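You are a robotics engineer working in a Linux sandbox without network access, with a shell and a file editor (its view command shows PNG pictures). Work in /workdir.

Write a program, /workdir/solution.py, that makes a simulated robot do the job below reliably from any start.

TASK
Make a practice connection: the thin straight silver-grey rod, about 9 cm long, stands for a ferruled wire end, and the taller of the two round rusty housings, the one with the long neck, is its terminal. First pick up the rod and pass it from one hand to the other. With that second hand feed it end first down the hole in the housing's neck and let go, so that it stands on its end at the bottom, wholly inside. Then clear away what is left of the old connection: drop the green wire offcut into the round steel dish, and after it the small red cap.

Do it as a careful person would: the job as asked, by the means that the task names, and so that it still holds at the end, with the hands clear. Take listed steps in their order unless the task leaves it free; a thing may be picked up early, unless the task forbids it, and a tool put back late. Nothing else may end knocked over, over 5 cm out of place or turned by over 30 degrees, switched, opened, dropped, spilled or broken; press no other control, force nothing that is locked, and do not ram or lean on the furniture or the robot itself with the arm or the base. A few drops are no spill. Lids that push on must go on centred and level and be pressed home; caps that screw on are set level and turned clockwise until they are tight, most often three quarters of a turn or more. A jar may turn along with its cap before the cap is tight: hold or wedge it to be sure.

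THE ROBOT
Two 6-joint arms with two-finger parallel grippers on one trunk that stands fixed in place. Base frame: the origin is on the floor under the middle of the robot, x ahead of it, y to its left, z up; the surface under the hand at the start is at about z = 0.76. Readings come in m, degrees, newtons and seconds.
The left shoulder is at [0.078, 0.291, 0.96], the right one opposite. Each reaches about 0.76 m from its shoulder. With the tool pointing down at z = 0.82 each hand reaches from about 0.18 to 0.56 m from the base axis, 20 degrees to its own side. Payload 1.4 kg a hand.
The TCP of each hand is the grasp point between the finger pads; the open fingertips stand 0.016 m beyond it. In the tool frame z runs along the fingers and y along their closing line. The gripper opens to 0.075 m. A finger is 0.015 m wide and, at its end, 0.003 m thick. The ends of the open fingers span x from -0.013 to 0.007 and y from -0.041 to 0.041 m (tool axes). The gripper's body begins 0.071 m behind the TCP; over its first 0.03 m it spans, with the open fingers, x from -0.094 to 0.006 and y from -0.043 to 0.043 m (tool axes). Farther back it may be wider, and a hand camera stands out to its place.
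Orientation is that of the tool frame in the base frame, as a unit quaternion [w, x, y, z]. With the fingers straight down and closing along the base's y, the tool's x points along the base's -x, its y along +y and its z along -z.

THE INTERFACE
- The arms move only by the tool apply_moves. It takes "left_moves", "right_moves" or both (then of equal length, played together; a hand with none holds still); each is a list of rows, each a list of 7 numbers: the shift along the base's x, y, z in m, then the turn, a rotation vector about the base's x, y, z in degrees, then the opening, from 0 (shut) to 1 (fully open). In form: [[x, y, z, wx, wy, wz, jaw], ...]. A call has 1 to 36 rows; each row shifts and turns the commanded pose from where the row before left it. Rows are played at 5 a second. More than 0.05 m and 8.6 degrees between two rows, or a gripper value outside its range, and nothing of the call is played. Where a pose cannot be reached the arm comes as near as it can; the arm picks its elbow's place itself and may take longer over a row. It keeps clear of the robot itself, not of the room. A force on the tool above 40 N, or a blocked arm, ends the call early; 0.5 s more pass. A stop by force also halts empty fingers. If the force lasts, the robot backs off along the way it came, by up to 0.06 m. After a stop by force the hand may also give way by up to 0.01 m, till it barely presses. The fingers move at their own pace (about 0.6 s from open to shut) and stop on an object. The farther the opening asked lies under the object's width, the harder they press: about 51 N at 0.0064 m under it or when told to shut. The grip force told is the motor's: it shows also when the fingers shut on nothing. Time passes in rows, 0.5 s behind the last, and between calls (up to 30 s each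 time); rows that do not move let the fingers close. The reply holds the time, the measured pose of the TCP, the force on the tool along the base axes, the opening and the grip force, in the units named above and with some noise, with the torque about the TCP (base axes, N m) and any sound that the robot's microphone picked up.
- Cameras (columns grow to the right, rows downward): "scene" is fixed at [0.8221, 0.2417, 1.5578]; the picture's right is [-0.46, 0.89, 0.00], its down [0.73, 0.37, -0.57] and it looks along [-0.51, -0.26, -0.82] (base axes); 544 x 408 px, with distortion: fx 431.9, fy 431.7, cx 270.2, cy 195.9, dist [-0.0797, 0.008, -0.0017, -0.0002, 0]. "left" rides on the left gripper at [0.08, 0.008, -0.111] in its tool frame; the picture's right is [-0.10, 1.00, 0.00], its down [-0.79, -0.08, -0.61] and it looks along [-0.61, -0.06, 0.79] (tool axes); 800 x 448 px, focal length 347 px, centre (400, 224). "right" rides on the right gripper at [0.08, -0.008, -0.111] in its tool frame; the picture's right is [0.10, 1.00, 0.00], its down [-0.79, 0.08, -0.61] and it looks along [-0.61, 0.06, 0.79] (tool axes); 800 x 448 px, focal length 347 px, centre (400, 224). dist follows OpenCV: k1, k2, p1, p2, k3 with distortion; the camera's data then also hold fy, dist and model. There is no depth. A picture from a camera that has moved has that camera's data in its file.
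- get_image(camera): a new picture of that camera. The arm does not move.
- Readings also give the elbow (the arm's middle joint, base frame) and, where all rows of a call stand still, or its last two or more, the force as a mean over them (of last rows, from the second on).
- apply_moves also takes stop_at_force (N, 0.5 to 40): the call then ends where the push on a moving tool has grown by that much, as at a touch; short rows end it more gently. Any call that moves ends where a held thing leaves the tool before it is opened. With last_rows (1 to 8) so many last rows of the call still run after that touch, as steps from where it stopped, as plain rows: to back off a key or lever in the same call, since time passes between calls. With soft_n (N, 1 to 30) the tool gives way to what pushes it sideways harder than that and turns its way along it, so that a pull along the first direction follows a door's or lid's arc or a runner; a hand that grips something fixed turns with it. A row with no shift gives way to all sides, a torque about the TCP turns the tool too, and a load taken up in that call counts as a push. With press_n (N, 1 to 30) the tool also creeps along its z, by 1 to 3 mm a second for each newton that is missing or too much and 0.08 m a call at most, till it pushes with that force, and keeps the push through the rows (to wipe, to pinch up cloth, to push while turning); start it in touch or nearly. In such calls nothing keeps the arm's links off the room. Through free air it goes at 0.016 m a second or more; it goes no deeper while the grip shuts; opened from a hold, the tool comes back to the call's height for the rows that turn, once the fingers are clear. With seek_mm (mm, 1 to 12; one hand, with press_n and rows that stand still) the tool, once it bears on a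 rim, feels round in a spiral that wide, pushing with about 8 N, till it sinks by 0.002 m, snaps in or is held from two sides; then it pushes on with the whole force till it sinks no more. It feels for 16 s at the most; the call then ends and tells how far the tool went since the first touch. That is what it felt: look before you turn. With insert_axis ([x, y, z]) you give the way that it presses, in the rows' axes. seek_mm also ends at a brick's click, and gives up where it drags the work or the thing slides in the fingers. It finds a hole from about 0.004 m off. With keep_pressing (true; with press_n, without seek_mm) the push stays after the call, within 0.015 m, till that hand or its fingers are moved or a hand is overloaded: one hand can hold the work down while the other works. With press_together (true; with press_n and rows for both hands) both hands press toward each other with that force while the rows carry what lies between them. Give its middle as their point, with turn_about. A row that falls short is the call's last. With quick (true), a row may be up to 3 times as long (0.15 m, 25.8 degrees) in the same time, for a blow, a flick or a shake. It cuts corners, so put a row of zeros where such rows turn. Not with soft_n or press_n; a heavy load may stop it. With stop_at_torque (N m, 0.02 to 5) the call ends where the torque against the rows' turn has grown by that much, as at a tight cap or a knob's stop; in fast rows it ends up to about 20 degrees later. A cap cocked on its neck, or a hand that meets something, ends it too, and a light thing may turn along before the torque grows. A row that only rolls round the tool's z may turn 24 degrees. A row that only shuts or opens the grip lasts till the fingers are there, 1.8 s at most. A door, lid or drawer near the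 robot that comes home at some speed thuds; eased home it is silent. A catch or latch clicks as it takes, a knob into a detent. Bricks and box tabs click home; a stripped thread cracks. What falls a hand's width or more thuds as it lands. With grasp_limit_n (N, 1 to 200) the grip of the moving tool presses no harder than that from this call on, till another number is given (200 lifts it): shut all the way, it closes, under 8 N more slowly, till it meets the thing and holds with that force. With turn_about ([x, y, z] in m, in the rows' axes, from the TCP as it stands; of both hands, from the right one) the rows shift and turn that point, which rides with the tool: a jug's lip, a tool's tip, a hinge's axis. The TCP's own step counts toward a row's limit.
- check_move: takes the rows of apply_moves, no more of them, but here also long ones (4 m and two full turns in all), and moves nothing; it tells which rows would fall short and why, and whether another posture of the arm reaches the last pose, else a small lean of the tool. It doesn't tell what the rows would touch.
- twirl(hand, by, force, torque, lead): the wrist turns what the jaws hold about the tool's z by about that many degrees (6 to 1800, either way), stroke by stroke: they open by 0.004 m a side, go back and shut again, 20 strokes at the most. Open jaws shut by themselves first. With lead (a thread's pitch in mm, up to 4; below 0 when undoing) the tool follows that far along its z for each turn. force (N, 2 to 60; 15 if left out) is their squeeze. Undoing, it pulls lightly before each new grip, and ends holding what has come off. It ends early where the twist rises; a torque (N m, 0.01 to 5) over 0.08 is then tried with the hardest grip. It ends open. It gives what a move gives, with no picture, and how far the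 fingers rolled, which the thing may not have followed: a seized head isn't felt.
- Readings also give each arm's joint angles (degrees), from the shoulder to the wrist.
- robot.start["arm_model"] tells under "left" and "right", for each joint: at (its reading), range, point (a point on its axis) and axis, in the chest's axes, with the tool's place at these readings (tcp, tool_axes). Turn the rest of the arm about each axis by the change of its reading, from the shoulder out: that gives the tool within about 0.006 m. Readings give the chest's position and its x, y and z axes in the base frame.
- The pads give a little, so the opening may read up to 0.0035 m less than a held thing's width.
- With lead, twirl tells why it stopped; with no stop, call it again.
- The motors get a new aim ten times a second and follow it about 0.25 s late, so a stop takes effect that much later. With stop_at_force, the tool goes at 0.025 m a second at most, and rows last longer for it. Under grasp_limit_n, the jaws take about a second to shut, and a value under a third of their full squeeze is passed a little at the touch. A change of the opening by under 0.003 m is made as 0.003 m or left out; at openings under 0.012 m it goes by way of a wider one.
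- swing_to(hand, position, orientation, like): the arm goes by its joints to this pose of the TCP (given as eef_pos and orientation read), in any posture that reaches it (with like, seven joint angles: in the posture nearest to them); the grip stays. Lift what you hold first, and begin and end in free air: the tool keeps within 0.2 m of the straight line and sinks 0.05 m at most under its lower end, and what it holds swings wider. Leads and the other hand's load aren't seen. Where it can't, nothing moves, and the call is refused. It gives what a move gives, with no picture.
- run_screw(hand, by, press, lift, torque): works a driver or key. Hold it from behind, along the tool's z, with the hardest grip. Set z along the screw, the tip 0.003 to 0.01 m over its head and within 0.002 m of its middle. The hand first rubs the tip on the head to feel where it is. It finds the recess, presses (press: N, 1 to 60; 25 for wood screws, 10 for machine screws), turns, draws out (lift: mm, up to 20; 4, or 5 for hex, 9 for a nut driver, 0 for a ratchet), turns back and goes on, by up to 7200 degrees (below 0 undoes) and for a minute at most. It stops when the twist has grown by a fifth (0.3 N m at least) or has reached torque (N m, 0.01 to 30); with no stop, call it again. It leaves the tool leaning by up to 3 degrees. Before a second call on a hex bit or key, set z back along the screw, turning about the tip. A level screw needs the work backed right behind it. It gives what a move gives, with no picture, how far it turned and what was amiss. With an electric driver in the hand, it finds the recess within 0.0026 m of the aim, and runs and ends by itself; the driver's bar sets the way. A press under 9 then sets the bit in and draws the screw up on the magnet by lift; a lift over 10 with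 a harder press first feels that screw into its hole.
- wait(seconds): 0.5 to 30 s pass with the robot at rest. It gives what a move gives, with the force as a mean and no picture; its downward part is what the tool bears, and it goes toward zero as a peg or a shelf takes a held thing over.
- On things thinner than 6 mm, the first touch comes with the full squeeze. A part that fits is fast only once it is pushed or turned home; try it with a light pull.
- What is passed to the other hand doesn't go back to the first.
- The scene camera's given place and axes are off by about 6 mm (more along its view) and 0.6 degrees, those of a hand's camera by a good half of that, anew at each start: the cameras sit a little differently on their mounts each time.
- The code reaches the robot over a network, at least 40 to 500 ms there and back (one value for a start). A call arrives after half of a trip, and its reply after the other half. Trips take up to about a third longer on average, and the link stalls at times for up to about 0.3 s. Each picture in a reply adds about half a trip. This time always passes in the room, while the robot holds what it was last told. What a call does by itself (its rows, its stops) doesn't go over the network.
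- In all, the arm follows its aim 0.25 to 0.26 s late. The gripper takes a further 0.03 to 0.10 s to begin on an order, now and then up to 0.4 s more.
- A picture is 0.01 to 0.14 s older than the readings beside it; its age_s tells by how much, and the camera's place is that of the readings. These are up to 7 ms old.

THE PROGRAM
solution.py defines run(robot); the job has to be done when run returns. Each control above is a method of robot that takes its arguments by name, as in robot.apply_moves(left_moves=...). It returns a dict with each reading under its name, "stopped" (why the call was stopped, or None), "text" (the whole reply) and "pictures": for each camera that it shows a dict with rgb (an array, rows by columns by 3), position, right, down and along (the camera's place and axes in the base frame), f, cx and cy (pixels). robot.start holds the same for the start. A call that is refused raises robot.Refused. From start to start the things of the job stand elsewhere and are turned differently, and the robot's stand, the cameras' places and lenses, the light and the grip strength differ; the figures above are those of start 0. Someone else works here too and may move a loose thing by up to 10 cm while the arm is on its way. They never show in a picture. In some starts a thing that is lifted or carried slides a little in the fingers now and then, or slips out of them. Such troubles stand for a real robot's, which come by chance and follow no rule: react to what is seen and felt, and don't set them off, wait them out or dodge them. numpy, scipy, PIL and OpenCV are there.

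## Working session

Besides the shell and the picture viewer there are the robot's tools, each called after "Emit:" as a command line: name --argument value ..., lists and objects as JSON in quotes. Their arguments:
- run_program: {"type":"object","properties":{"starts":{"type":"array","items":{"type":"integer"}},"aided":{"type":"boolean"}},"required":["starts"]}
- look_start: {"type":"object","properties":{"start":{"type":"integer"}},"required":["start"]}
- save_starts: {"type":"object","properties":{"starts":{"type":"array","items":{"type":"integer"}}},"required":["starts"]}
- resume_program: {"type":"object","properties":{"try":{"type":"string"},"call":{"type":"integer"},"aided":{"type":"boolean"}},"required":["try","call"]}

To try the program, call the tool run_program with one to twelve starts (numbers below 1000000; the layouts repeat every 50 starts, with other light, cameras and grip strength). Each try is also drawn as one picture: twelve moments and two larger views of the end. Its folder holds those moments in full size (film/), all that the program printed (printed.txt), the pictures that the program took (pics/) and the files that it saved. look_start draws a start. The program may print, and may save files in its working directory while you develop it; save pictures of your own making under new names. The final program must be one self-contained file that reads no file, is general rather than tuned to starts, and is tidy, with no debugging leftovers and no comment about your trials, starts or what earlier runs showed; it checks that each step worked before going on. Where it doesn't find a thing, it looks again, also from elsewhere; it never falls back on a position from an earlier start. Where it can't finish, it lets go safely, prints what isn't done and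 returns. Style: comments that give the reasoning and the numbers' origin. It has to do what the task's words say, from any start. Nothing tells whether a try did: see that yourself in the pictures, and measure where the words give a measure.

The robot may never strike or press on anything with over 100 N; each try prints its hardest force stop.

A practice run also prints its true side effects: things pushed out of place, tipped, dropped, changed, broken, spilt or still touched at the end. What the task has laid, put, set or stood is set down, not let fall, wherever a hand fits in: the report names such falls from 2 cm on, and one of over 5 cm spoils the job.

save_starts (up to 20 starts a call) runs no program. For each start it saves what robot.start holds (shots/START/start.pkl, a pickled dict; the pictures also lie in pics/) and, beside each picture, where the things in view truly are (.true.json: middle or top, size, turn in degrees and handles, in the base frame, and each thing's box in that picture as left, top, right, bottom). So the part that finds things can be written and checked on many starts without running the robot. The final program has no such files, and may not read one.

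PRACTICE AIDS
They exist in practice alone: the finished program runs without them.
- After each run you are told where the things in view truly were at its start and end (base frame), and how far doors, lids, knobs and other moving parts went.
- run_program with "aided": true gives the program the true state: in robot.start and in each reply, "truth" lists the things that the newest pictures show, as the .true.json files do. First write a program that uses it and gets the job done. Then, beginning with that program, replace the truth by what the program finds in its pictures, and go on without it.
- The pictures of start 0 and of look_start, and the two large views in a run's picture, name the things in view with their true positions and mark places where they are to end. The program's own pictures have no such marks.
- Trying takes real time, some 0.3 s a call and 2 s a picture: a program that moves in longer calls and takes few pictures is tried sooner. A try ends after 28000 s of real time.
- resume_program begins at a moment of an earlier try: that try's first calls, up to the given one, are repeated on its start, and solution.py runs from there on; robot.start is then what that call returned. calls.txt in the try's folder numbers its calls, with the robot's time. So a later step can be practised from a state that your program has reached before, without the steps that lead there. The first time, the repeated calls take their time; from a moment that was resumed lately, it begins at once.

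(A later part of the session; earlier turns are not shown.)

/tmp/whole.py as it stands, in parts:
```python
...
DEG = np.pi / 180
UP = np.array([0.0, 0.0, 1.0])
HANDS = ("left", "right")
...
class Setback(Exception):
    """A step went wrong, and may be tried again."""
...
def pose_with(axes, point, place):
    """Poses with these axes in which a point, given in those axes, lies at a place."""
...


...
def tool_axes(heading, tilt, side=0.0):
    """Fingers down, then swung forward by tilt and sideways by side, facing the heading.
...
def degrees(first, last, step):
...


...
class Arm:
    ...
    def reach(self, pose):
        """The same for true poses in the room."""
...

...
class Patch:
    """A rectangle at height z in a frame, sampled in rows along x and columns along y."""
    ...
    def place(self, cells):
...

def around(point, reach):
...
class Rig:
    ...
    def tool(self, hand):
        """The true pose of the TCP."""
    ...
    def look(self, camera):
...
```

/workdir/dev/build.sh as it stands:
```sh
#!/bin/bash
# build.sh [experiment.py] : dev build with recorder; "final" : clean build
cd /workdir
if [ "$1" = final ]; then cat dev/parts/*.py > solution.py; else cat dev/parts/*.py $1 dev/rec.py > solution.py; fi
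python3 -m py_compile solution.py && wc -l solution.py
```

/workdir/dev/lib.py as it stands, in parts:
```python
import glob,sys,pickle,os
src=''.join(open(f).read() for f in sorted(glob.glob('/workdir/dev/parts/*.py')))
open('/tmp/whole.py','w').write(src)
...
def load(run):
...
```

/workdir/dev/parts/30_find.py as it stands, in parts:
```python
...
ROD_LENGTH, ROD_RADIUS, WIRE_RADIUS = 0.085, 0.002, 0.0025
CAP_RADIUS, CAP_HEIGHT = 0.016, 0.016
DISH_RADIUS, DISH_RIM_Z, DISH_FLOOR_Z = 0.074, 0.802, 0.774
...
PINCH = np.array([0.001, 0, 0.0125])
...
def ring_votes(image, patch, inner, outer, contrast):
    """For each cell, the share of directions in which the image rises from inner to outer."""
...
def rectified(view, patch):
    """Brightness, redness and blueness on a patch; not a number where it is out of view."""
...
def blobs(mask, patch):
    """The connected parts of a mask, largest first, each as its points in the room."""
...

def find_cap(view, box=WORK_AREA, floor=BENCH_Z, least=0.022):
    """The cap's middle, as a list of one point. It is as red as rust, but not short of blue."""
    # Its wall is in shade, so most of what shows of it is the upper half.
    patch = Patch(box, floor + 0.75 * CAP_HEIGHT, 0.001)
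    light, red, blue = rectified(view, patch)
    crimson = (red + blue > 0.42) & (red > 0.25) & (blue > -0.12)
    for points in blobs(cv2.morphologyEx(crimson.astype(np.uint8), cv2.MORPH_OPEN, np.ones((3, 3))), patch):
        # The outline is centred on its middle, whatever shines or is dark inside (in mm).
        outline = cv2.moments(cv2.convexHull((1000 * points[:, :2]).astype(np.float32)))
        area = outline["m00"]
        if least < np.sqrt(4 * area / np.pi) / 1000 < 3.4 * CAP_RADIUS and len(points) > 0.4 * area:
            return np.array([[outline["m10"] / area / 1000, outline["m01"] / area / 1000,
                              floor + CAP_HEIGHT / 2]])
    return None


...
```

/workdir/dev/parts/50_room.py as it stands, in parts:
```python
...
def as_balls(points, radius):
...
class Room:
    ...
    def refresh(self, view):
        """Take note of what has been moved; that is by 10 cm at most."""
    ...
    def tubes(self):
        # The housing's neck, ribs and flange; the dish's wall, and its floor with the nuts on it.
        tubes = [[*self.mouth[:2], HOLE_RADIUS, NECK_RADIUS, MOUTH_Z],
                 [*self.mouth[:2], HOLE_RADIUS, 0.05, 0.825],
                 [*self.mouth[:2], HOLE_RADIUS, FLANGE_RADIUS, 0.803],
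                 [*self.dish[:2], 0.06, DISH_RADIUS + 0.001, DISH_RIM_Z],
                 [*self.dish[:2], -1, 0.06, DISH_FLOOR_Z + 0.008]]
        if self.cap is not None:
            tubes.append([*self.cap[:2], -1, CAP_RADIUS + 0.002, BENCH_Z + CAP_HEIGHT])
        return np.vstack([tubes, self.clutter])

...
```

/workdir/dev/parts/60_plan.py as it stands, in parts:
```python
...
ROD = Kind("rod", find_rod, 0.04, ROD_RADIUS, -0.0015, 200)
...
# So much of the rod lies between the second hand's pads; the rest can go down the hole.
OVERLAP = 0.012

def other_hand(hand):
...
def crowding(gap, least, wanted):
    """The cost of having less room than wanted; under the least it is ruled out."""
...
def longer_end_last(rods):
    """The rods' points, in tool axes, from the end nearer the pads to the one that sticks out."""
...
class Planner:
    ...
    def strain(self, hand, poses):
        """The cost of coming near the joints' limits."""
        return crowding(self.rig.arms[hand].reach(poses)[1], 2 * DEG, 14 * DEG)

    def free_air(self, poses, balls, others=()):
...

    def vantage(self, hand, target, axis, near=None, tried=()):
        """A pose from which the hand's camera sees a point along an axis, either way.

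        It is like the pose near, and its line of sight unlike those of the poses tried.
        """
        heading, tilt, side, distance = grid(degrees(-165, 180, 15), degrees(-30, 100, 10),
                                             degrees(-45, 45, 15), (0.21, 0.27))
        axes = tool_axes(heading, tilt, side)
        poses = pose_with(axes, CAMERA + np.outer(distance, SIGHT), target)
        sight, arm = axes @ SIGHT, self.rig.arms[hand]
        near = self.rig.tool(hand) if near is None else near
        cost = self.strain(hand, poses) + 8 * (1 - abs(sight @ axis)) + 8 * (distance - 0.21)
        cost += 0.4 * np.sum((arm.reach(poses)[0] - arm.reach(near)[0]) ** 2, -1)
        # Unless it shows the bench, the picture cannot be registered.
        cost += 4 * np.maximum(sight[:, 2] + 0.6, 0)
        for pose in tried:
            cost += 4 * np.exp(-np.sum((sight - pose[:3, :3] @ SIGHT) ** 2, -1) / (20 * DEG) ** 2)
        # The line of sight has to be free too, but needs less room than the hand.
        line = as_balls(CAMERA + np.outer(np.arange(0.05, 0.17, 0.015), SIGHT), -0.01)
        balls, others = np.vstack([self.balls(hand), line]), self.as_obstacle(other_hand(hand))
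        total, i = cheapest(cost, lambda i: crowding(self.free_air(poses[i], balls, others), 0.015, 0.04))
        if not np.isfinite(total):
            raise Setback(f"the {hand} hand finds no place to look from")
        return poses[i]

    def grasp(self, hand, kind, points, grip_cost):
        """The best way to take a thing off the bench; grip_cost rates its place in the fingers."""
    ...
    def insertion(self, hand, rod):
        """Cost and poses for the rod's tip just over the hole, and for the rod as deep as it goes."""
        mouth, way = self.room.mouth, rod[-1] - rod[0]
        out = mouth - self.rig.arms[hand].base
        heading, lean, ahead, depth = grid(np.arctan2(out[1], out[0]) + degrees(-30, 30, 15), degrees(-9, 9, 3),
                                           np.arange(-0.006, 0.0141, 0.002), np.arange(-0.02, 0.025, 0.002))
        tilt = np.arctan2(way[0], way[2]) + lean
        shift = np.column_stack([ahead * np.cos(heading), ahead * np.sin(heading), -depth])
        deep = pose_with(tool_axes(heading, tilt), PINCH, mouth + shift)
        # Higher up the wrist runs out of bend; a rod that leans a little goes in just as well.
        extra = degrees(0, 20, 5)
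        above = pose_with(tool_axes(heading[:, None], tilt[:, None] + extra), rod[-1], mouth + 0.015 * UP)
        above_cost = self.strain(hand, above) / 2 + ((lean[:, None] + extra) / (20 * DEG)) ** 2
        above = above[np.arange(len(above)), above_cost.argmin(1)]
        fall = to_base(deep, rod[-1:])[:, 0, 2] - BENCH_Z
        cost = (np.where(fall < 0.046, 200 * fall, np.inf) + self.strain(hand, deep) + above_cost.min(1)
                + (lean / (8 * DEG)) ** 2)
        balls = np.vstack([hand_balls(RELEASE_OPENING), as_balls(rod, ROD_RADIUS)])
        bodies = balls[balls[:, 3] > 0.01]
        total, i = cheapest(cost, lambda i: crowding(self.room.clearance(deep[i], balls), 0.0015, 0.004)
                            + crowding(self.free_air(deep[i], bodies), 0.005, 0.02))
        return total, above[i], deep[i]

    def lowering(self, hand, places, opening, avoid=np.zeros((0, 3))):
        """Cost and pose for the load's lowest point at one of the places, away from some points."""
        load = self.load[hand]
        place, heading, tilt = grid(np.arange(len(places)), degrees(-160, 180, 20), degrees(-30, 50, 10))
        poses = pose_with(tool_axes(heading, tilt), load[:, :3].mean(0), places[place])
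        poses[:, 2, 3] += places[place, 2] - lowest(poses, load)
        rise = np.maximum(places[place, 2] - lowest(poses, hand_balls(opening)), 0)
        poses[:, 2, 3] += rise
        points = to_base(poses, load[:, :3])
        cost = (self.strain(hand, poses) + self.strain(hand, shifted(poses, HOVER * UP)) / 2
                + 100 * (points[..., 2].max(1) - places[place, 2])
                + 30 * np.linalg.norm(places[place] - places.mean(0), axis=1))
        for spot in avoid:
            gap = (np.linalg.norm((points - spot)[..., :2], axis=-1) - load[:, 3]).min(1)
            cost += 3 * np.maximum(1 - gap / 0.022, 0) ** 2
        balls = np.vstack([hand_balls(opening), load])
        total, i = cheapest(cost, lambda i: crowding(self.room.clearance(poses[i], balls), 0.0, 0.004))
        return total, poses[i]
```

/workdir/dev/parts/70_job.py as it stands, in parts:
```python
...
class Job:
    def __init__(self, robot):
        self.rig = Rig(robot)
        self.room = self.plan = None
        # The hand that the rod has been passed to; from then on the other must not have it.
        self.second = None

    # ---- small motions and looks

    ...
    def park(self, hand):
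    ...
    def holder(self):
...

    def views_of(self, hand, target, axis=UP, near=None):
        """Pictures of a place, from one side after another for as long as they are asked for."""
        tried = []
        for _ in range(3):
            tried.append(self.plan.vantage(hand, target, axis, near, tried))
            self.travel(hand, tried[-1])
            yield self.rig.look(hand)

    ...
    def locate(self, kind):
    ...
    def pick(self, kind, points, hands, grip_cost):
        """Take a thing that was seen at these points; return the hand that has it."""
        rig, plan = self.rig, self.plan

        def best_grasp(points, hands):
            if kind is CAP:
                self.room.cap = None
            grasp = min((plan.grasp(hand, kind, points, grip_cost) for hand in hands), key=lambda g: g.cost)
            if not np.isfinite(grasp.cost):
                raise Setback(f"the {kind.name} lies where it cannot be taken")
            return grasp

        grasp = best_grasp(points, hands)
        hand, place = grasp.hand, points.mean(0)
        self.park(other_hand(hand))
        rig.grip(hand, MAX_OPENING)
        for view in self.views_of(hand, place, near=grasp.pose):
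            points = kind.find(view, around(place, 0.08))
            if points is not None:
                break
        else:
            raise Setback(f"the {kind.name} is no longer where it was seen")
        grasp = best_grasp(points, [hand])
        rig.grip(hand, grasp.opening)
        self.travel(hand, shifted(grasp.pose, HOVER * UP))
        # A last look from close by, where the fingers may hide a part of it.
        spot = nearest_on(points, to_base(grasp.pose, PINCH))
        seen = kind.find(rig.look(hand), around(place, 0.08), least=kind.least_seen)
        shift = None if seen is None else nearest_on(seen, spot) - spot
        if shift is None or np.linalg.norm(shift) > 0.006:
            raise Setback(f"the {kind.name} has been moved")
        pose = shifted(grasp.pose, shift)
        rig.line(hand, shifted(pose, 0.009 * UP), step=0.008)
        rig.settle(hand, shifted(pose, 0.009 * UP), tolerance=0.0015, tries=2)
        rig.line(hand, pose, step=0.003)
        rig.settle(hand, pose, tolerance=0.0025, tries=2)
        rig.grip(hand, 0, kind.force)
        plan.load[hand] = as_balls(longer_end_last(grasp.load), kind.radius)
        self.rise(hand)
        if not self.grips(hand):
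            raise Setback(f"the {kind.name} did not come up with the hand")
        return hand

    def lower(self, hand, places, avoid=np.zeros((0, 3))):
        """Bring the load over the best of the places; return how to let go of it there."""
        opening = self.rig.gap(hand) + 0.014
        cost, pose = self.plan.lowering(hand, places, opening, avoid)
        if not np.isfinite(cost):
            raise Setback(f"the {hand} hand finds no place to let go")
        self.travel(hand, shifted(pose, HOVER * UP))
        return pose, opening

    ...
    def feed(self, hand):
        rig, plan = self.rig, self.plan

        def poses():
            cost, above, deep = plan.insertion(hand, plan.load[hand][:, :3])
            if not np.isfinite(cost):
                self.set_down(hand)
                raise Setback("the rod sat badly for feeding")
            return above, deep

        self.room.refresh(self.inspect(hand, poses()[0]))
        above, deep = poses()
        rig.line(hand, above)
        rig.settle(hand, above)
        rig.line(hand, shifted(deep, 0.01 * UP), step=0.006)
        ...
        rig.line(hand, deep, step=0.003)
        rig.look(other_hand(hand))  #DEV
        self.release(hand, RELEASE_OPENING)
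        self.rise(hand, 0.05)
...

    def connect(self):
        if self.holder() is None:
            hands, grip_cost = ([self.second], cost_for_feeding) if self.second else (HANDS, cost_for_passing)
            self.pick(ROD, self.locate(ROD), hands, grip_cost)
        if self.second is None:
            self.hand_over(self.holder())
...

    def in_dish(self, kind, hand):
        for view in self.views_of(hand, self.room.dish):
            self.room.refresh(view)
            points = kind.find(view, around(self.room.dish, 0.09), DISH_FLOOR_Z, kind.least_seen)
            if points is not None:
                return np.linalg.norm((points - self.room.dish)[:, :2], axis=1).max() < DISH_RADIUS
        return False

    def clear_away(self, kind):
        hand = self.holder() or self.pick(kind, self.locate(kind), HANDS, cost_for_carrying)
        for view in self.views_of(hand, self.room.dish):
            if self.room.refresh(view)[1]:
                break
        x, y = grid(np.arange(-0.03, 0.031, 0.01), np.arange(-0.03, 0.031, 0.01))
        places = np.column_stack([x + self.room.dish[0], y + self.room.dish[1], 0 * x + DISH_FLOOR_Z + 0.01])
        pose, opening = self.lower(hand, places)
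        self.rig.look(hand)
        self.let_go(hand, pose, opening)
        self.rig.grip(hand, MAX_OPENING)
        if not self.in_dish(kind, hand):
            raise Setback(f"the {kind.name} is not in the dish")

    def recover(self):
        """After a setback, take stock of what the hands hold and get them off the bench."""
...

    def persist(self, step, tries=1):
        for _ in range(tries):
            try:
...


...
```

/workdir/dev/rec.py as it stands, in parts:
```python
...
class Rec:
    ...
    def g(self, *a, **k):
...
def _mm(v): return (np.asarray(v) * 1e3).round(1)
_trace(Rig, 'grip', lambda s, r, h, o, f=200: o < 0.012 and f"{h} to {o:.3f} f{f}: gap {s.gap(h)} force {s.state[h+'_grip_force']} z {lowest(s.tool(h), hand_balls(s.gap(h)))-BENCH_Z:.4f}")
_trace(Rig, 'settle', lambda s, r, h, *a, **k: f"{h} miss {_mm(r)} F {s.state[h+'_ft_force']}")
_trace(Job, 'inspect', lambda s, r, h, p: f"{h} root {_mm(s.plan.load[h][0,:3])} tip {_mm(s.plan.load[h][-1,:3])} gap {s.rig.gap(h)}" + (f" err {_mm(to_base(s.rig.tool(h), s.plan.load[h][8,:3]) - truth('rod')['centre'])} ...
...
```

```bash
cd /workdir; python3 - <<'E'
def sub(p,*pairs):
    p='/workdir/dev/parts/'+p; s=open(p).read()
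    for a,b in zip(pairs[::2],pairs[1::2]):
        assert s.count(a)==1,(a,s.count(a)); s=s.replace(a,b)
    open(p,'w').write(s)
open('/workdir/dev/ed.py','w').write('''def sub(p,*pairs):
    p='/workdir/dev/parts/'+p if '/' not in p else p; s=open(p).read()
    for a,b in zip(pairs[::2],pairs[1::2]):
        assert s.count(a)==1,(a,s.count(a)); s=s.replace(a,b)
    open(p,'w').write(s)
def between(p,a,b,new):
    p='/workdir/dev/parts/'+p if '/' not in p else p; s=open(p).read()
    i=s.index(a); j=s.index(b,i) if b else len(s); open(p,'w').write(s[:i]+new+s[j:])
''')
sub('30_find.py','def find_cap(','''def find_nuts(view, dish):
    """The nuts that lie in the dish, by their dark holes."""
    patch = Patch(around(dish, 0.065), DISH_FLOOR_Z + NUT_HEIGHT, 0.001)
    holes = ring_votes(rectified(view, patch)[0], patch, 0.002, 0.0065, 0.5)
    return np.array([points.mean(0) for points in blobs(holes > 0.7, patch)]).reshape(-1, 3)


def find_cap(''',
'CAP_RADIUS, CAP_HEIGHT = 0.016, 0.016','CAP_RADIUS, CAP_HEIGHT, NUT_HEIGHT = 0.016, 0.016, 0.008')
sub('50_room.py','DISH_FLOOR_Z + 0.008','DISH_FLOOR_Z + NUT_HEIGHT')
sub('60_plan.py','''        """The cost of coming near the joints' limits."""
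        return crowding(self.rig.arms[hand].reach(poses)[1], 2 * DEG, 14 * DEG)
''','''        """The cost of nearing the joints' limits, and a little for reaching out or rolling far."""
        q, margin = self.rig.arms[hand].reach(poses)
        return crowding(margin, 2 * DEG, 14 * DEG) + 0.3 * q[..., 1] ** 2 + 0.1 * q[..., 5] ** 2

    def access(self, hand, place):
        """The cost of having the fingertips at a place."""
        out, tilt = place - self.rig.arms[hand].base, degrees(0, 50, 10)
        poses = pose_with(tool_axes(np.arctan2(out[1], out[0]), tilt), PINCH, place)
        return np.min(self.strain(hand, poses) + (tilt / (25 * DEG)) ** 2)
''',
'def vantage(self, hand, target, axis, near=None, tried=()):','def vantage(self, hand, target, axis, nearest, like, tried):',
'It is like the pose near, and','The arm stands much as in the pose like, and',
"degrees(-45, 45, 15), (0.21, 0.27))","degrees(-45, 45, 15), (nearest, nearest + 0.05))",
"        near = self.rig.tool(hand) if near is None else near\n","",
"8 * (distance - 0.21)","8 * (distance - nearest)",
"arm.reach(near)[0]","arm.reach(like)[0]",
"np.arange(0.05, 0.17, 0.015)","np.arange(0.05, nearest - 0.04, 0.015)",
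"OVERLAP = 0.012","OVERLAP = 0.016",
"balls), 0.0015, 0.004)","balls), 0.0025, 0.005)",
"                + 100 * (points[..., 2].max(1) - places[place, 2])\n","                + 100 * (points[..., 2].max(1) - places[place, 2]) + (tilt / (30 * DEG)) ** 2\n",
'''        for spot in avoid:
            gap = (np.linalg.norm((points - spot)[..., :2], axis=-1) - load[:, 3]).min(1)
            cost += 3 * np.maximum(1 - gap / 0.022, 0) ** 2
''','''        if len(avoid):
            gaps = np.linalg.norm((points[:, :, None] - avoid)[..., :2], axis=-1) - 2 * load[:, 3:]
            cost += 2 * crowding(gaps.min((1, 2)), -np.inf, 0.022)
''',
"opening, avoid=np.zeros((0, 3))):","opening, avoid):")
sub('70_job.py','''    def views_of(self, hand, target, axis=UP, near=None):''','''    def views_of(self, hand, target, axis=UP, nearest=0.21, like=None):''',
'''        tried = []
        for _ in range(3):
            tried.append(self.plan.vantage(hand, target, axis, near, tried))''','''        like, tried = self.rig.tool(hand) if like is None else like, []
        for _ in range(3):
            tried.append(self.plan.vantage(hand, target, axis, nearest, like, tried))''',
"near=grasp.pose","like=grasp.pose",
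'''        """Take a thing that was seen at these points; return the hand that has it."""''','''        """Take a thing seen at these points with one of the hands, which come with a cost each."""''',
'''            grasp = min((plan.grasp(hand, kind, points, grip_cost) for hand in hands), key=lambda g: g.cost)''',
'''            grasp = min((plan.grasp(hand, kind, points, grip_cost) for hand in hands),
                        key=lambda grasp: grasp.cost + hands[grasp.hand])''',
"best_grasp(points, [hand])","best_grasp(points, {hand: 0})",
"as_balls(longer_end_last(grasp.load), kind.radius)","as_balls(longer_end_last(grasp.load), min(kind.radius, CAP_HEIGHT / 2))",
"def lower(self, hand, places, avoid=np.zeros((0, 3))):","def lower(self, hand, places, avoid=()):",
'''        above, deep = poses()
''','''        above, deep = poses()
        self.park(other_hand(hand))
''',
"        rig.look(other_hand(hand))  #DEV\n","",
'''        self.park(other_hand(hand))
        next(self.views_of(hand, self.room.mouth))  #DEV
''','''        list(self.views_of(hand, self.room.mouth))  #DEV
''',
'''            hands, grip_cost = ([self.second], cost_for_feeding) if self.second else (HANDS, cost_for_passing)
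            self.pick(ROD, self.locate(ROD), hands, grip_cost)
''','''            hands, grip_cost = ([self.second], cost_for_feeding) if self.second else (HANDS, cost_for_passing)
            self.pick(ROD, self.locate(ROD), dict.fromkeys(hands, 0), grip_cost)
''',
'''        for view in self.views_of(hand, self.room.dish):
            self.room.refresh(view)
''','''        for view in self.views_of(hand, self.room.dish, nearest=0.25):
            self.room.refresh(view)
''',
'''        hand = self.holder() or self.pick(kind, self.locate(kind), HANDS, cost_for_carrying)
        for view in self.views_of(hand, self.room.dish):
            if self.room.refresh(view)[1]:
                break
''','''        hand = self.holder()
        if hand is None:
            points = self.locate(kind)
            hands = {hand: self.plan.access(hand, self.room.dish) for hand in HANDS}
            if np.linalg.norm((points.mean(0) - self.room.dish)[:2]) < DISH_RADIUS and self.in_dish(kind, min(hands, key=hands.get)):
                return
            hand = self.pick(kind, points, hands, cost_for_carrying)
        for view in self.views_of(hand, self.room.dish, nearest=0.25):
            if self.room.refresh(view)[1]:
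                break
        else:
            raise Setback("the dish is no longer where it was seen")
        avoid = np.vstack([find_nuts(view, self.room.dish), self.scraps])
''',
"self.lower(hand, places)\n        self.rig.look(hand)\n","self.lower(hand, places, avoid)\n        self.rig.look(hand)\n",
'''                return np.linalg.norm((points - self.room.dish)[:, :2], axis=1).max() < DISH_RADIUS
''','''                self.scraps = points
                return np.linalg.norm((points - self.room.dish)[:, :2], axis=1).max() < DISH_RADIUS
''',
'''        self.second = None
''','''        self.second = None
        self.scraps = np.zeros((0, 3))
''',
"def persist(self, step, tries=1):","def persist(self, step, tries=5):")
E
cat >> dev/rec.py <<'E'
_fn = find_nuts
def find_nuts(v, d):
    r = _fn(v, d); print('  nuts', _mm(r[:, :2] - d[:2]).tolist(), 'true', [_mm(np.array(t['centre'][:2]) - d[:2]).tolist() for t in v.truth or [] if t['name'] == 'nut']); return r
E
sed -i 's/^_trace(Rig, .settle.*$/_trace(Rig, "settle", lambda s, r, h, *a, **k: np.linalg.norm(r) > 0.0025 and f"{h} miss {_mm(r)} F {s.state[h+chr(95)+chr(102)+chr(116)+chr(95)+"force"]}")/' dev/rec.py; python3 - <<'E'
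p='/workdir/dev/rec.py'; s=open(p).read()
s=s.replace('''{s.state[h+chr(95)+chr(102)+chr(116)+chr(95)+"force"]}''',"{s.state[h+'_ft_force']}")
open(p,'w').write(s)
E
dev/build.sh
```

```text
1661 solution.py
```

Emit:
run_program --starts '[5,9,11,18]' --aided true

```text
start 5: the program ran to its end; ended at 175 s after 92 calls; force stops 0; side effects: electrode stub is still touched; picture: runs/009_start5/film.png
truly, at the start (base frame, m): welding rod stub middle [0.593, -0.099, 0.762], turned 89.0 degrees; tall housing bush top [0.61, 0.05, 0.76], turned -115.0 degrees; green wire offcut middle [0.575, 0.175, 0.762], turned -170.0 degrees; steel parts dish middle [0.434, 0.155, 0.781], turned -173.0 degrees; red thread cap middle [0.367, -0.004, 0.768], turned 9.0 degrees; nut middle [0.414, 0.152, 0.778], turned -173.0 degrees; nut middle [0.471, 0.18, 0.778], turned -173.0 degrees; slatted gate leaf middle [0.414, -0.641, 1.186], turned to 0.0 degrees (shut 0.0, open 170.0); lattice gate middle [0.527, -0.586, 1.183], turned to 0.0 degrees (shut 32.0, open -35.0); tall bearing housing middle [0.61, 0.05, 0.819], turned -90.0 degrees; rusty wire offcut middle [0.661, -0.485, 0.761], turned -112.0 degrees; swarf crumb middle [0.665, -0.459, 0.762], turned 10.0 degrees
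truly, at the end (base frame, m): welding rod stub middle [0.292, 0.048, 0.866], turned 0.0 degrees; tall housing bush top [0.61, 0.05, 0.76], turned -115.0 degrees; green wire offcut middle [0.575, 0.175, 0.762], turned -170.0 degrees; steel parts dish middle [0.434, 0.155, 0.781], turned -173.0 degrees; red thread cap middle [0.367, -0.004, 0.768], turned 9.0 degrees; nut middle [0.414, 0.152, 0.778], turned -173.0 degrees; nut middle [0.471, 0.18, 0.778], turned -173.0 degrees; tall bearing housing middle [0.61, 0.05, 0.819], turned -90.0 degrees; yellow cold chisel middle [0.671, -0.135, 0.771], turned 62.0 degrees
truly, parts that move: slatted gate leaf turns from 0 (shut) to 170 (open) degrees: 0 at the start, 0 to 0 on the way, 0 at the end; lattice gate turns from 32 (shut) to -35 (open) degrees: 0 at the start, 0 to 0 on the way, 0 at the end
  [47 t92 v16] settle: right miss [-2.5  0.  -1.2] F [8.0, 2.0, -1.5]
  [50 t95 v16] settle: right miss [-1.5 -0.4 -2.7] F [-7.6, -3.0, 1.9]
  [51 t96 v16] grip: right to 0.000 f200: gap 0.0023 force 52.3 z 0.0017
  [52 t98 v16] pick: rod right p[ 0.592 -0.113  0.817] h-91 s5 t-10 m8 root [-31.5  -0.2   9. ] tip [54.2 -0.2 24.1] gap 0.0023
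  [52 t98 v16] meeting: 1.9 p[0.283 0.05  0.854] h180 s0 t-40 m13 wanted [-4.7  0.   2.4] [44.1  0.  72. ]
Setback: the right arm stopped: it fell short of its aim.
  [61 t125 v17] meeting: 1.9 p[0.283 0.05  0.854] h180 s0 t-40 m13 wanted [-4.7  0.   2.4] [44.1  0.  72. ]
Setback: the right arm stopped: it fell short of its aim.
  [69 t139 v18] meeting: 1.9 p[0.283 0.05  0.854] h180 s0 t-40 m13 wanted [-4.7  0.   2.4] [44.1  0.  72. ]
Setback: the right arm stopped: it fell short of its aim.
  [77 t152 v19] meeting: 1.9 p[0.283 0.05  0.854] h180 s0 t-40 m13 wanted [-4.7  0.   2.4] [44.1  0.  72. ]
Setback: the right arm stopped: it fell short of its aim.
  [85 t166 v20] meeting: 1.9 p[0.283 0.05  0.854] h180 s0 t-40 m13 wanted [-4.7  0.   2.4] [44.1  0.  72. ]
Setback: the right arm stopped: it fell short of its aim.
Not done: passing the rod and standing it in the housing; dropping the green wire into the dish; dropping the red cap into the dish.
[real s 178 pictures 21 ]

start 9: the program ran to its end; ended at 140 s after 64 calls; force stops 0; side effects: electrode stub is still touched; picture: runs/009_start9/film.png
truly, at the start (base frame, m): welding rod stub middle [0.448, -0.217, 0.762], turned 26.0 degrees; green wire offcut middle [0.578, 0.186, 0.762], turned -17.0 degrees; steel parts dish middle [0.409, 0.082, 0.781], turned -140.0 degrees; red thread cap middle [0.37, -0.06, 0.768], turned 109.0 degrees; nut middle [0.394, 0.069, 0.778], turned -140.0 degrees; nut middle [0.427, 0.123, 0.778], turned -140.0 degrees; tall bearing housing middle [0.61, -0.05, 0.819], turned -90.0 degrees; yellow cold chisel middle [0.671, -0.235, 0.771], turned 62.0 degrees
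truly, at the end (base frame, m): welding rod stub middle [0.326, 0.005, 0.851], turned 141.0 degrees; green wire offcut middle [0.578, 0.186, 0.762], turned -17.0 degrees; steel parts dish middle [0.409, 0.082, 0.781], turned -140.0 degrees; red thread cap middle [0.37, -0.06, 0.768], turned 109.0 degrees; nut middle [0.394, 0.069, 0.778], turned -140.0 degrees; nut middle [0.427, 0.123, 0.778], turned -140.0 degrees; tall bearing housing middle [0.61, -0.05, 0.819], turned -90.0 degrees; rust flake middle [0.731, -0.028, 0.761], turned -23.0 degrees; short bearing housing middle [0.655, 0.361, 0.794], turned -43.0 degrees; yellow cold chisel middle [0.671, -0.235, 0.771], turned 62.0 degrees
  [47 t104 v16] grip: right to 0.000 f200: gap 0.0028 force 60.3 z -0.0009
  [48 t106 v16] pick: rod right p[ 0.457 -0.214  0.811] h27 s0 t-0 m35 root [-31.3   0.   13.5] tip [54.8 -0.  13.5] gap 0.0028
  [48 t106 v16] meeting: 2.3 p[0.296 0.018 0.84 ] h172 s-21 t-49 m23 wanted [-7.8  0.   5.2] [57.4  0.  59.9]
Setback: the right arm stopped: it fell short of its aim.
  [56 t128 v17] meeting: 2.3 p[0.296 0.018 0.84 ] h172 s-21 t-49 m23 wanted [-7.8  0.   5.2] [57.4  0.  59.9]
Setback: the right arm stopped: it fell short of its aim.
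  [58 t130 v17] meeting: 2.3 p[0.296 0.018 0.84 ] h172 s-21 t-49 m23 wanted [-7.8  0.   5.2] [57.4  0.  59.9]
Setback: the right arm stopped: it fell short of its aim.
  [60 t134 v17] meeting: 2.3 p[0.296 0.018 0.84 ] h172 s-21 t-49 m23 wanted [-7.8  0.   5.2] [57.4  0.  59.9]
Setback: the right arm stopped: it fell short of its aim.
  [62 t137 v17] meeting: 2.3 p[0.296 0.018 0.84 ] h172 s-21 t-49 m23 wanted [-7.8  0.   5.2] [57.4  0.  59.9]
Setback: the right arm stopped: it fell short of its aim.
Not done: passing the rod and standing it in the housing; dropping the green wire into the dish; dropping the red cap into the dish.
[real s 132 pictures 17 ]

start 11: the program ran to its end; ended at 529 s after 221 calls; force stops 1, the hardest at 40 N; side effects: none; picture: runs/009_start11/film.png
truly, at the start (base frame, m): welding rod stub middle [0.409, -0.189, 0.762], turned 150.0 degrees; green wire offcut middle [0.642, 0.122, 0.762], turned -3.0 degrees; steel parts dish middle [0.4, 0.1, 0.781], turned -90.0 degrees; red thread cap middle [0.43, -0.089, 0.768], turned 56.0 degrees; nut middle [0.38, 0.14, 0.778], turned -90.0 degrees; nut middle [0.4, 0.08, 0.778], turned -90.0 degrees; tall bearing housing middle [0.56, 0.0, 0.819], turned -90.0 degrees; yellow cold chisel middle [0.621, -0.185, 0.771], turned 62.0 degrees
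truly, at the end (base frame, m): welding rod stub middle [0.554, -0.008, 0.802], turned -126.0 degrees; tall housing bush top [0.56, 0.0, 0.76], turned -115.0 degrees; green wire offcut middle [0.642, 0.122, 0.762], turned -3.0 degrees; steel parts dish middle [0.4, 0.1, 0.781], turned -90.0 degrees; red thread cap middle [0.43, -0.089, 0.768], turned 56.0 degrees; nut middle [0.38, 0.14, 0.778], turned -90.0 degrees; nut middle [0.4, 0.08, 0.778], turned -90.0 degrees; lattice gate middle [0.476, -0.636, 1.183], turned to 0.0 degrees (shut 32.0, open -35.0); slatted gate leaf middle [0.364, -0.691, 1.186], turned to 0.0 degrees (shut 0.0, open 170.0); short bearing housing middle [0.605, 0.411, 0.794], turned -43.0 degrees; yellow cold chisel middle [0.621, -0.185, 0.771], turned 62.0 degrees
truly, parts that move: lattice gate turns from 32 (shut) to -35 (open) degrees: 0 at the start, 0 to 0 on the way, 0 at the end; slatted gate leaf turns from 0 (shut) to 170 (open) degrees: 0 at the start, 0 to 0 on the way, 0 at the end
  [47 t109 v16] grip: right to 0.000 f200: gap 0.003 force 51.9 z -0.0006
  [48 t111 v16] pick: rod right p[ 0.417 -0.191  0.812] h-29 s-0 t-0 m34 root [-31.6   0.   13.5] tip [55.4  0.  13.5] gap 0.003
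  [48 t111 v16] meeting: 1.8 p[0.292 0.003 0.84 ] h169 s11 t-46 m19 wanted [-3.5  0.   1.6] [39.   0.  75.3]
  [68 t149 v22] inspect: right root [ 6.3  0.  16. ] tip [91.   0.   8.6] gap 0.003 err [25.1  1.3 26.1]
  [68 t149 v22] taking: 0.5 p[ 0.368 -0.011  0.906] h-50 s-30 t6 m15
  [78 t167 v23] settle: left miss [-3.6  0.8 -1.7] F [1.6, -2.5, 1.4]
  [79 t168 v23] grip: left to 0.000 f200: gap 0.0 force 35.5 z 0.1311
Setback: the second hand missed the rod.
  [82 t177 v23] meeting: 1.7 p[ 0.344 -0.086  0.839] h-82 s-13 t-26 m19 wanted [-3.5  0.   1.6] [39.   0.  75.3]
  [93 t206 v26] inspect: right root [-30.   0.  13.] tip [55.   0.  14.4] gap 0.003 err [1.4 4.4 0.3]
  [93 t206 v26] taking: 0.9 p[ 0.343 -0.036  0.848] h44 s-60 t-13 m26
  [99 t221 v27] grip: left to 0.000 f200: gap 0.003 force 51.9 z 0.0683
  [102 t231 v27] hand_over: root [-2.7  0.   1.1] tip [39.8  0.  74.7] gap 0.003
  [112 t250 v30] inspect: left root [-0.9  0.   3.2] tip [41.7  0.  76.8] gap 0.003 err [ 0.1  4.2 -1.1]
  [118 t265 v30] grip: left to 0.009 f200: gap 0.0084 force 0.0 z 0.0922
   [stopped 120 apply_moves stopped in row 3 (left hand): the force on the tool passed its limit at 40 N (the readings are from after the stop); the commanded pose is now the measured one ]
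Setback: the left arm stopped: stopped in row 3 (left hand): the force on the tool passed its limit at 40 N (the readings are from after the stop); the commanded pose is now the measured one.
Setback: the rod is not to be seen.
Setback: the rod is not to be seen.
Setback: the rod is not to be seen.
Not done: passing the rod and standing it in the housing; dropping the green wire into the dish; dropping the red cap into the dish.
[real s 470 pictures 63 ]

start 18: the program ran to its end; ended at 326 s after 172 calls; force stops 0; side effects: none; picture: runs/009_start18/film.png
truly, at the start (base frame, m): welding rod stub middle [0.469, -0.171, 0.762], turned 81.0 degrees; green wire offcut middle [0.674, 0.23, 0.762], turned 168.0 degrees; steel parts dish middle [0.45, 0.1, 0.781], turned -90.0 degrees; red thread cap middle [0.493, -0.047, 0.768], turned -63.0 degrees; nut middle [0.43, 0.14, 0.778], turned -90.0 degrees; nut middle [0.45, 0.08, 0.778], turned -90.0 degrees; slatted gate leaf middle [0.414, -0.691, 1.186], turned to 0.0 degrees (shut 0.0, open 170.0); lattice gate middle [0.527, -0.636, 1.183], turned to 0.0 degrees (shut 32.0, open -35.0); tall bearing housing middle [0.61, 0.0, 0.819], turned -90.0 degrees
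truly, at the end (base frame, m): tall housing bush top [0.61, 0.0, 0.76], turned -115.0 degrees; green wire offcut middle [0.45, 0.09, 0.776], turned 98.0 degrees; steel parts dish middle [0.45, 0.1, 0.781], turned -90.0 degrees; red thread cap middle [0.468, 0.133, 0.782], turned -114.0 degrees; nut middle [0.43, 0.14, 0.778], turned -90.0 degrees; nut middle [0.45, 0.08, 0.778], turned -90.0 degrees; slatted gate leaf middle [0.414, -0.691, 1.186], turned to 0.0 degrees (shut 0.0, open 170.0); lattice gate middle [0.527, -0.636, 1.183], turned to 0.0 degrees (shut 32.0, open -35.0); short bearing housing middle [0.655, 0.411, 0.794], turned -43.0 degrees
truly, parts that move: slatted gate leaf turns from 0 (shut) to 170 (open) degrees: 0 at the start, 0 to 0 on the way, 0 at the end; lattice gate turns from 32 (shut) to -35 (open) degrees: 0 at the start, 0 to 0 on the way, 0 at the end
  [47 t97 v16] grip: right to 0.000 f200: gap 0.003 force 59.2 z -0.0004
  [48 t98 v16] pick: rod right p[ 0.472 -0.161  0.812] h81 s1 t-0 m37 root [-31.6  -0.   13.5] tip [55.4  0.  13.5] gap 0.003
  [48 t98 v16] meeting: 1.7 p[ 0.397 -0.007  0.867] h-8 s29 t-17 m36 wanted [-6.8  0.   4.2] [53.3  0.  64.3]
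  [58 t116 v19] inspect: right root [-29.    0.   11.5] tip [56.   0.  14.4] gap 0.003 err [ 1.7 -0.9  0.8]
  [58 t116 v19] taking: 0.6 p[0.34  0.007 0.876] h-165 s48 t-25 m14
  [69 t133 v20] grip: left to 0.000 f200: gap 0.003 force 58.8 z 0.0964
  [72 t140 v20] hand_over: root [-8.   0.   5.4] tip [52.4  0.  65.3] gap 0.0033
  [82 t157 v23] inspect: left root [-6.1  0.   5.5] tip [54.2  0.  65.3] gap 0.0033 err [ 0.6 -0.1 -0.9]
  [89 t168 v23] settle: left miss [ 0.9 -2.2  4.7] F [0.3, 0.5, -1.6]
  [95 t176 v23] settle: left miss [ 2.  -1.2  7.1] F [4.3, -3.2, 0.5]
  [97 t178 v23] grip: left to 0.009 f200: gap 0.0085 force 0.1 z 0.0957
  [122 t236 v29] settle: left miss [-0.4 -2.9 -0.2] F [-5.0, 0.9, 0.0]
  [125 t241 v29] grip: left to 0.000 f20: gap 0.0026 force 58.5 z -0.0004
  [126 t242 v29] pick: green wire left p[0.666 0.242 0.809] h35 s1 t40 m12 root [-16.3  -4.3  31.8] tip [ 41.3 -24.  -16.6] gap 0.003
  nuts [[-1.1, -21.1], [-21.4, 38.8], [-12.9, -20.2]] true [[-22.6, 39.6], [-2.6, -20.4]]
  [129 t247 v30] lowering: 3.2 p[0.461 0.105 0.8  ] h-20 s0 t40 m53
  [155 t295 v35] settle: left miss [ 1.2 -0.3  2.5] F [-6.9, 5.6, 0.9]
  [156 t297 v35] grip: left to 0.000 f6: gap 0.0311 force 6.5 z 0.0004
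  [157 t299 v35] pick: red cap left p[ 0.491 -0.044  0.815] h-50 s-0 t20 m13 root [ 1.  -0.  12.4] tip [ 1.  -0.  12.4] gap 0.0311
  nuts [[-0.1, -20.1], [-20.2, 39.8]] true [[-1.8, -19.8], [-21.8, 40.2]]
  [160 t303 v36] lowering: 3.9 p[0.472 0.129 0.804] h-100 s0 t-0 m34
[real s 299 pictures 38 ]
```

```bash
cd /workdir; cat > dev/txt.py <<'E'
import sys,pickle
D=pickle.load(open(f'/workdir/runs/{sys.argv[1]}/log.pkl','rb'))
a,b=int(sys.argv[2]),int(sys.argv[3])
for n,(name,k,o) in enumerate(D['calls'],1):
    if a<=n<=b:
        h=next((h for h in('left','right') if h+'_moves' in k or k.get('hand')==h),None)
        print(n,name,h,len(k.get(f'{h}_moves',[])),o.get('time'),*( [o[h+'_eef_pos'],o[h+'_joint angles'],'F',o[h+'_ft_force']] if h else []),[l for l in o['text'].split('\n') if not l.startswith(('left_','right_','chest','time')) and 'joints allow' not in l])
E
python3 dev/txt.py 009_start5 52 62; python3 dev/lag.py 009_start5 52 62; python3 dev/txt.py 009_start9 49 57;  python3 dev/lag.py 009_start9 49 57; python3 dev/txt.py 009_start11 112 122; python3 dev/lag.py 009_start11 112 120
```

```text
52 apply_moves right 6 98.0 [0.5921, -0.11, 0.82] [12.4, 68.3, 0.0, 38.0, 65.7, 79.7, 104.9] F [-1.6, -0.4, -1.1] []
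53 apply_moves right 36 107.2 [0.3575, -0.0312, 0.8529] [51.1, 33.9, 0.0, 91.6, 45.4, 107.5, -17.4] F [3.6, 4.3, -0.4] []
54 apply_moves right 25 112.8 [0.2682, 0.0506, 0.8773] [78.5, 25.9, 0.0, 112.6, 31.1, 126.9, -103.2] F [0.1, -3.0, 0.6] []
55 apply_moves left 1 113.6 [0.2666, 0.3404, 1.001] [-9.3, -3.3, 0.0, 103.1, 80.8, 89.9, -8.8] F [1.1, 1.2, 0.9] []
56 apply_moves left 14 117.0 [0.3442, 0.0911, 0.9368] [21.3, 15.5, 0.0, 101.9, 51.1, 49.6, -28.9] F [-1.2, 0.0, 0.2] []
57 wait None 0 118.1 []
58 get_image None 0 None ['taken']
59 apply_moves right 3 119.4 [0.2681, 0.0511, 0.8775] [78.5, 25.9, 0.0, 112.5, 31.0, 126.9, -103.2] F [-0.2, -4.1, 1.1] ["right hand out of reach, approached as far as the arm can: row 1 (row 1: the arm would meet the robot's body; short by 0.016 m and 1.0 degrees)"]
60 swing_to right 0 120.2 [0.2685, 0.0508, 0.8775] [78.5, 25.9, 0.0, 112.6, 31.0, 126.8, -103.2] F [0.2, -0.5, 0.3] []
61 apply_moves left 14 124.9 [0.2691, 0.3441, 0.9996] [-9.3, -5.0, 0.0, 104.6, 78.5, 90.5, -10.8] F [3.1, -0.7, 1.2] []
62 apply_moves right 4 126.5 [0.2684, 0.0509, 0.8775] [78.5, 25.9, 0.0, 112.5, 31.0, 127.0, -103.1] F [-0.3, -2.8, 0.2] []
52 r  6 lag [  0.20  -0.66  -0.82   0.48   0.37   0.26] moved [  0.05  -1.84  -5.43   7.73   0.15  -0.08] tau [ 13.12   5.42   0.23   0.19]
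53 r 36 lag [  0.41  -0.73   0.29  -0.41   0.56  -0.18] moved [ 38.68 -34.42  53.77 -20.38  27.75 -99.00] tau [  9.60   4.97   0.15  -0.21]
54 r 25 lag [  0.36   1.05  -0.78  -0.43   0.56  -0.20] moved [ 27.43  -8.16  21.14 -14.46  19.33 -85.87] tau [  8.14   4.53   0.26  -0.43]
55 l  1 lag [  0.17  -0.11  -0.09   0.24   0.02   0.29] moved [  0.00   0.00   0.00   0.00   0.00   0.00] tau [  4.60   5.08  -0.10  -0.01]
56 l 14 lag [  0.09   0.45  -0.14  -0.27  -0.86  -0.60] moved [ 30.60  18.89  -1.28 -29.65 -40.20 -20.03] tau [  7.47   5.25   0.20   0.36]
59 r  3 lag [ -2.00   4.25   1.43  -5.93   0.45  -2.31] moved [  0.00   0.02  -0.03   0.01   0.00   0.00] tau [  8.15   4.53   0.26  -0.43]
61 l 14 lag [  0.01  -0.59   0.26   0.22   0.46   0.39] moved [-30.51 -20.49   2.71  27.38  40.94  18.06] tau [  4.43   5.14  -0.04  -0.02]
62 r  4 lag [  0.15   1.03  -0.79   0.18   0.39  -0.05] moved [  0.05   0.02   0.03  -0.06   0.11   0.04] tau [  8.14   4.53   0.27  -0.43]
49 apply_moves right 29 113.4 [0.2901, 0.0155, 0.8662] [76.1, 23.6, 0.0, 128.4, 2.2, 134.3, -86.2] F [0.5, 3.7, -1.2] ["right hand out of reach, approached as far as the arm can: row 27 (row 27: the arm would meet the robot's body; short by 0.015 m and 5.0 degrees)"]
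50 apply_moves left 1 114.4 [0.2683, 0.3404, 1.0006] [-9.2, -2.7, 0.0, 102.8, 80.8, 90.0, -8.8] F [1.3, 0.0, 0.3] []
51 apply_moves left 16 118.5 [0.3522, 0.0507, 0.9343] [25.9, 21.0, 0.0, 96.2, 48.8, 48.9, -22.8] F [-3.3, 1.0, -0.4] []
52 wait None 0 119.7 []
53 get_image None 0 None ['taken']
54 apply_moves right 3 121.8 [0.3017, 0.0132, 0.857] [74.2, 25.7, 0.0, 128.7, -1.5, 134.0, -87.7] F [-0.8, 1.0, 1.5] ["right hand out of reach, approached as far as the arm can: row 3 (row 3: the arm would meet the robot's body; short by 0.007 m and 3.0 degrees)"]
55 swing_to right 0 122.8 [0.3014, 0.0137, 0.8573] [74.2, 25.6, 0.0, 128.7, -1.5, 134.0, -87.7] F [0.2, -0.2, 0.4] []
56 apply_moves left 16 127.8 [0.2713, 0.3413, 1.0002] [-9.2, -3.2, 0.0, 103.0, 79.8, 89.6, -10.8] F [2.5, 0.1, 2.3] []
57 apply_moves right 5 129.3 [0.3002, 0.0142, 0.8571] [74.5, 25.6, 0.0, 128.7, -1.5, 134.0, -87.9] F [0.7, 0.8, 0.7] ["right hand out of reach, approached as far as the arm can: row 2 (row 2: the arm would meet the robot's body; short by 0.008 m and 2.0 degrees)"]
49 r 29 lag [  4.18   2.19   3.65  -4.27   3.13  -5.38] moved [ 62.48 -21.81  48.83 -51.24  45.17 -74.29] tau [  7.33   4.01   0.55  -0.45]
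50 l  1 lag [ -0.06  -0.39   0.24   0.11  -0.14   0.12] moved [  0.00   0.00   0.00   0.00   0.00   0.00] tau [  4.68   5.07  -0.11  -0.01]
51 l 16 lag [  0.13   0.54  -0.29  -0.15  -0.47  -0.63] moved [ 35.04  23.68  -6.60 -32.08 -41.19 -14.07] tau [  8.28   5.31   0.26   0.37]
54 r  3 lag [  3.85   5.11   4.42  -7.45   3.26  -8.52] moved [ -2.00   2.06   0.33  -3.85  -0.32  -1.57] tau [  7.46   3.88   0.58  -0.44]
56 l 16 lag [ -0.37  -0.44   0.35   0.26   0.15  -0.04] moved [-35.08 -24.18   6.98  30.96  40.76  12.09] tau [  4.65   5.10  -0.08  -0.01]
57 r  5 lag [  5.91  -0.74   3.29  -0.60   3.65  -3.64] moved [  0.17  -0.11   0.21  -0.15  -0.14  -0.34] tau [  7.45   3.88   0.59  -0.44]
112 get_image None 0 None ['taken']
113 apply_moves right 17 255.2 [0.2727, -0.3494, 1.0032] [-10.6, -0.3, 0.0, 100.0, 82.3, 91.1, -7.9] F [1.1, -0.6, 0.7] []
114 apply_moves left 1 256.3 [0.5452, 0.0009, 0.9909] [30.9, 43.1, 0.0, 49.5, 47.1, 89.2, 6.6] F [-8.1, 4.1, -3.6] []
115 apply_moves left 17 260.6 [0.5567, -0.0038, 0.8949] [30.7, 58.6, 0.0, 39.4, 51.2, 89.0, 6.5] F [3.6, -1.9, 0.9] []
116 apply_moves left 1 261.7 [0.5539, -0.0084, 0.8936] [31.2, 59.0, 0.0, 38.7, 51.6, 89.1, 7.0] F [3.1, -1.6, 1.2] []
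117 apply_moves left 4 263.5 [0.5533, -0.0083, 0.8788] [31.2, 59.0, 0.0, 41.9, 48.8, 89.0, 6.8] F [11.7, -7.0, 0.3] []
118 apply_moves left 1 265.1 [0.5546, -0.0091, 0.8786] [31.1, 59.0, 0.0, 42.1, 48.2, 88.7, 6.7] F [7.4, -4.5, 0.4] []
119 apply_moves left 7 267.4 [0.5549, -0.0097, 0.9364] [31.1, 62.5, 0.0, 22.6, 62.8, 88.5, 6.6] F [-4.5, 2.4, -1.6] []
120 apply_moves left 22 268.9 [0.5496, -0.0039, 0.9136] [30.8, 62.8, 0.0, 26.1, 62.2, 88.5, 7.4] F [9.2, -6.1, -1.9] ['stops so far: 1, the hardest at 40 N', 'stopped in row 3 (left hand): the force on the tool passed its limit at 40 N (the readings are from after the stop); the commanded pose is now the measured one']
121 swing_to left 0 269.9 [0.5499, -0.0042, 0.9169] [30.8, 63.3, 0.0, 24.5, 63.2, 88.4, 7.5] F [6.0, -3.8, 1.6] ['stops so far: 1, the hardest at 40 N']
122 apply_moves left 21 275.1 [0.2677, 0.3361, 1.0008] [-10.0, -6.0, 0.0, 105.0, 78.3, 88.8, -3.9] F [2.6, -0.8, 1.7] ['stops so far: 1, the hardest at 40 N']
113 r 17 lag [  1.91  -0.84   1.91   0.82   0.71  -3.78] moved [-20.10 -32.18  25.35  46.68  46.45  -7.27] tau [  4.99   5.04  -0.14  -0.02]
114 l  1 lag [ -0.25   0.51   0.02  -0.03   0.07  -0.37] moved [ -0.03   1.42  -2.91   1.95   0.28   0.16] tau [ 11.65   6.02   0.92   0.01]
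115 l 17 lag [ -0.11   1.14  -1.31   0.84  -0.13  -0.32] moved [ -0.21  15.62 -10.31   4.21  -0.15  -0.19] tau [ 12.93   5.87   0.71   0.02]
116 l  1 lag [  0.16   1.34  -1.55   0.96  -0.40  -0.08] moved [  0.47   0.44  -0.62   0.42  -0.10   0.38] tau [ 12.96   5.87   0.70   0.02]
117 l  4 lag [  0.08  -0.63  -0.14   0.11  -0.48  -0.51] moved [  0.02  -0.05   3.34  -2.90  -0.01  -0.07] tau [ 12.97   5.88   0.69   0.02]
118 l  1 lag [  0.15  -0.51  -0.56   0.85  -0.20  -0.38] moved [ -0.07  -0.12   0.43  -0.75  -0.28  -0.13] tau [ 12.97   5.89   0.70   0.02]
119 l  7 lag [  0.14   5.37  -8.87   5.82  -0.07  -0.34] moved [ -0.01   3.25 -19.14  14.44  -0.16  -0.05] tau [ 12.98   5.67   0.74   0.02]
120 l 22 lag [-14.95 -14.24  21.78   3.52 -19.88  90.31] moved [ -0.33   0.82   2.62  -0.02  -0.17   0.73] tau [ 13.04   5.67   0.66   0.03]
```

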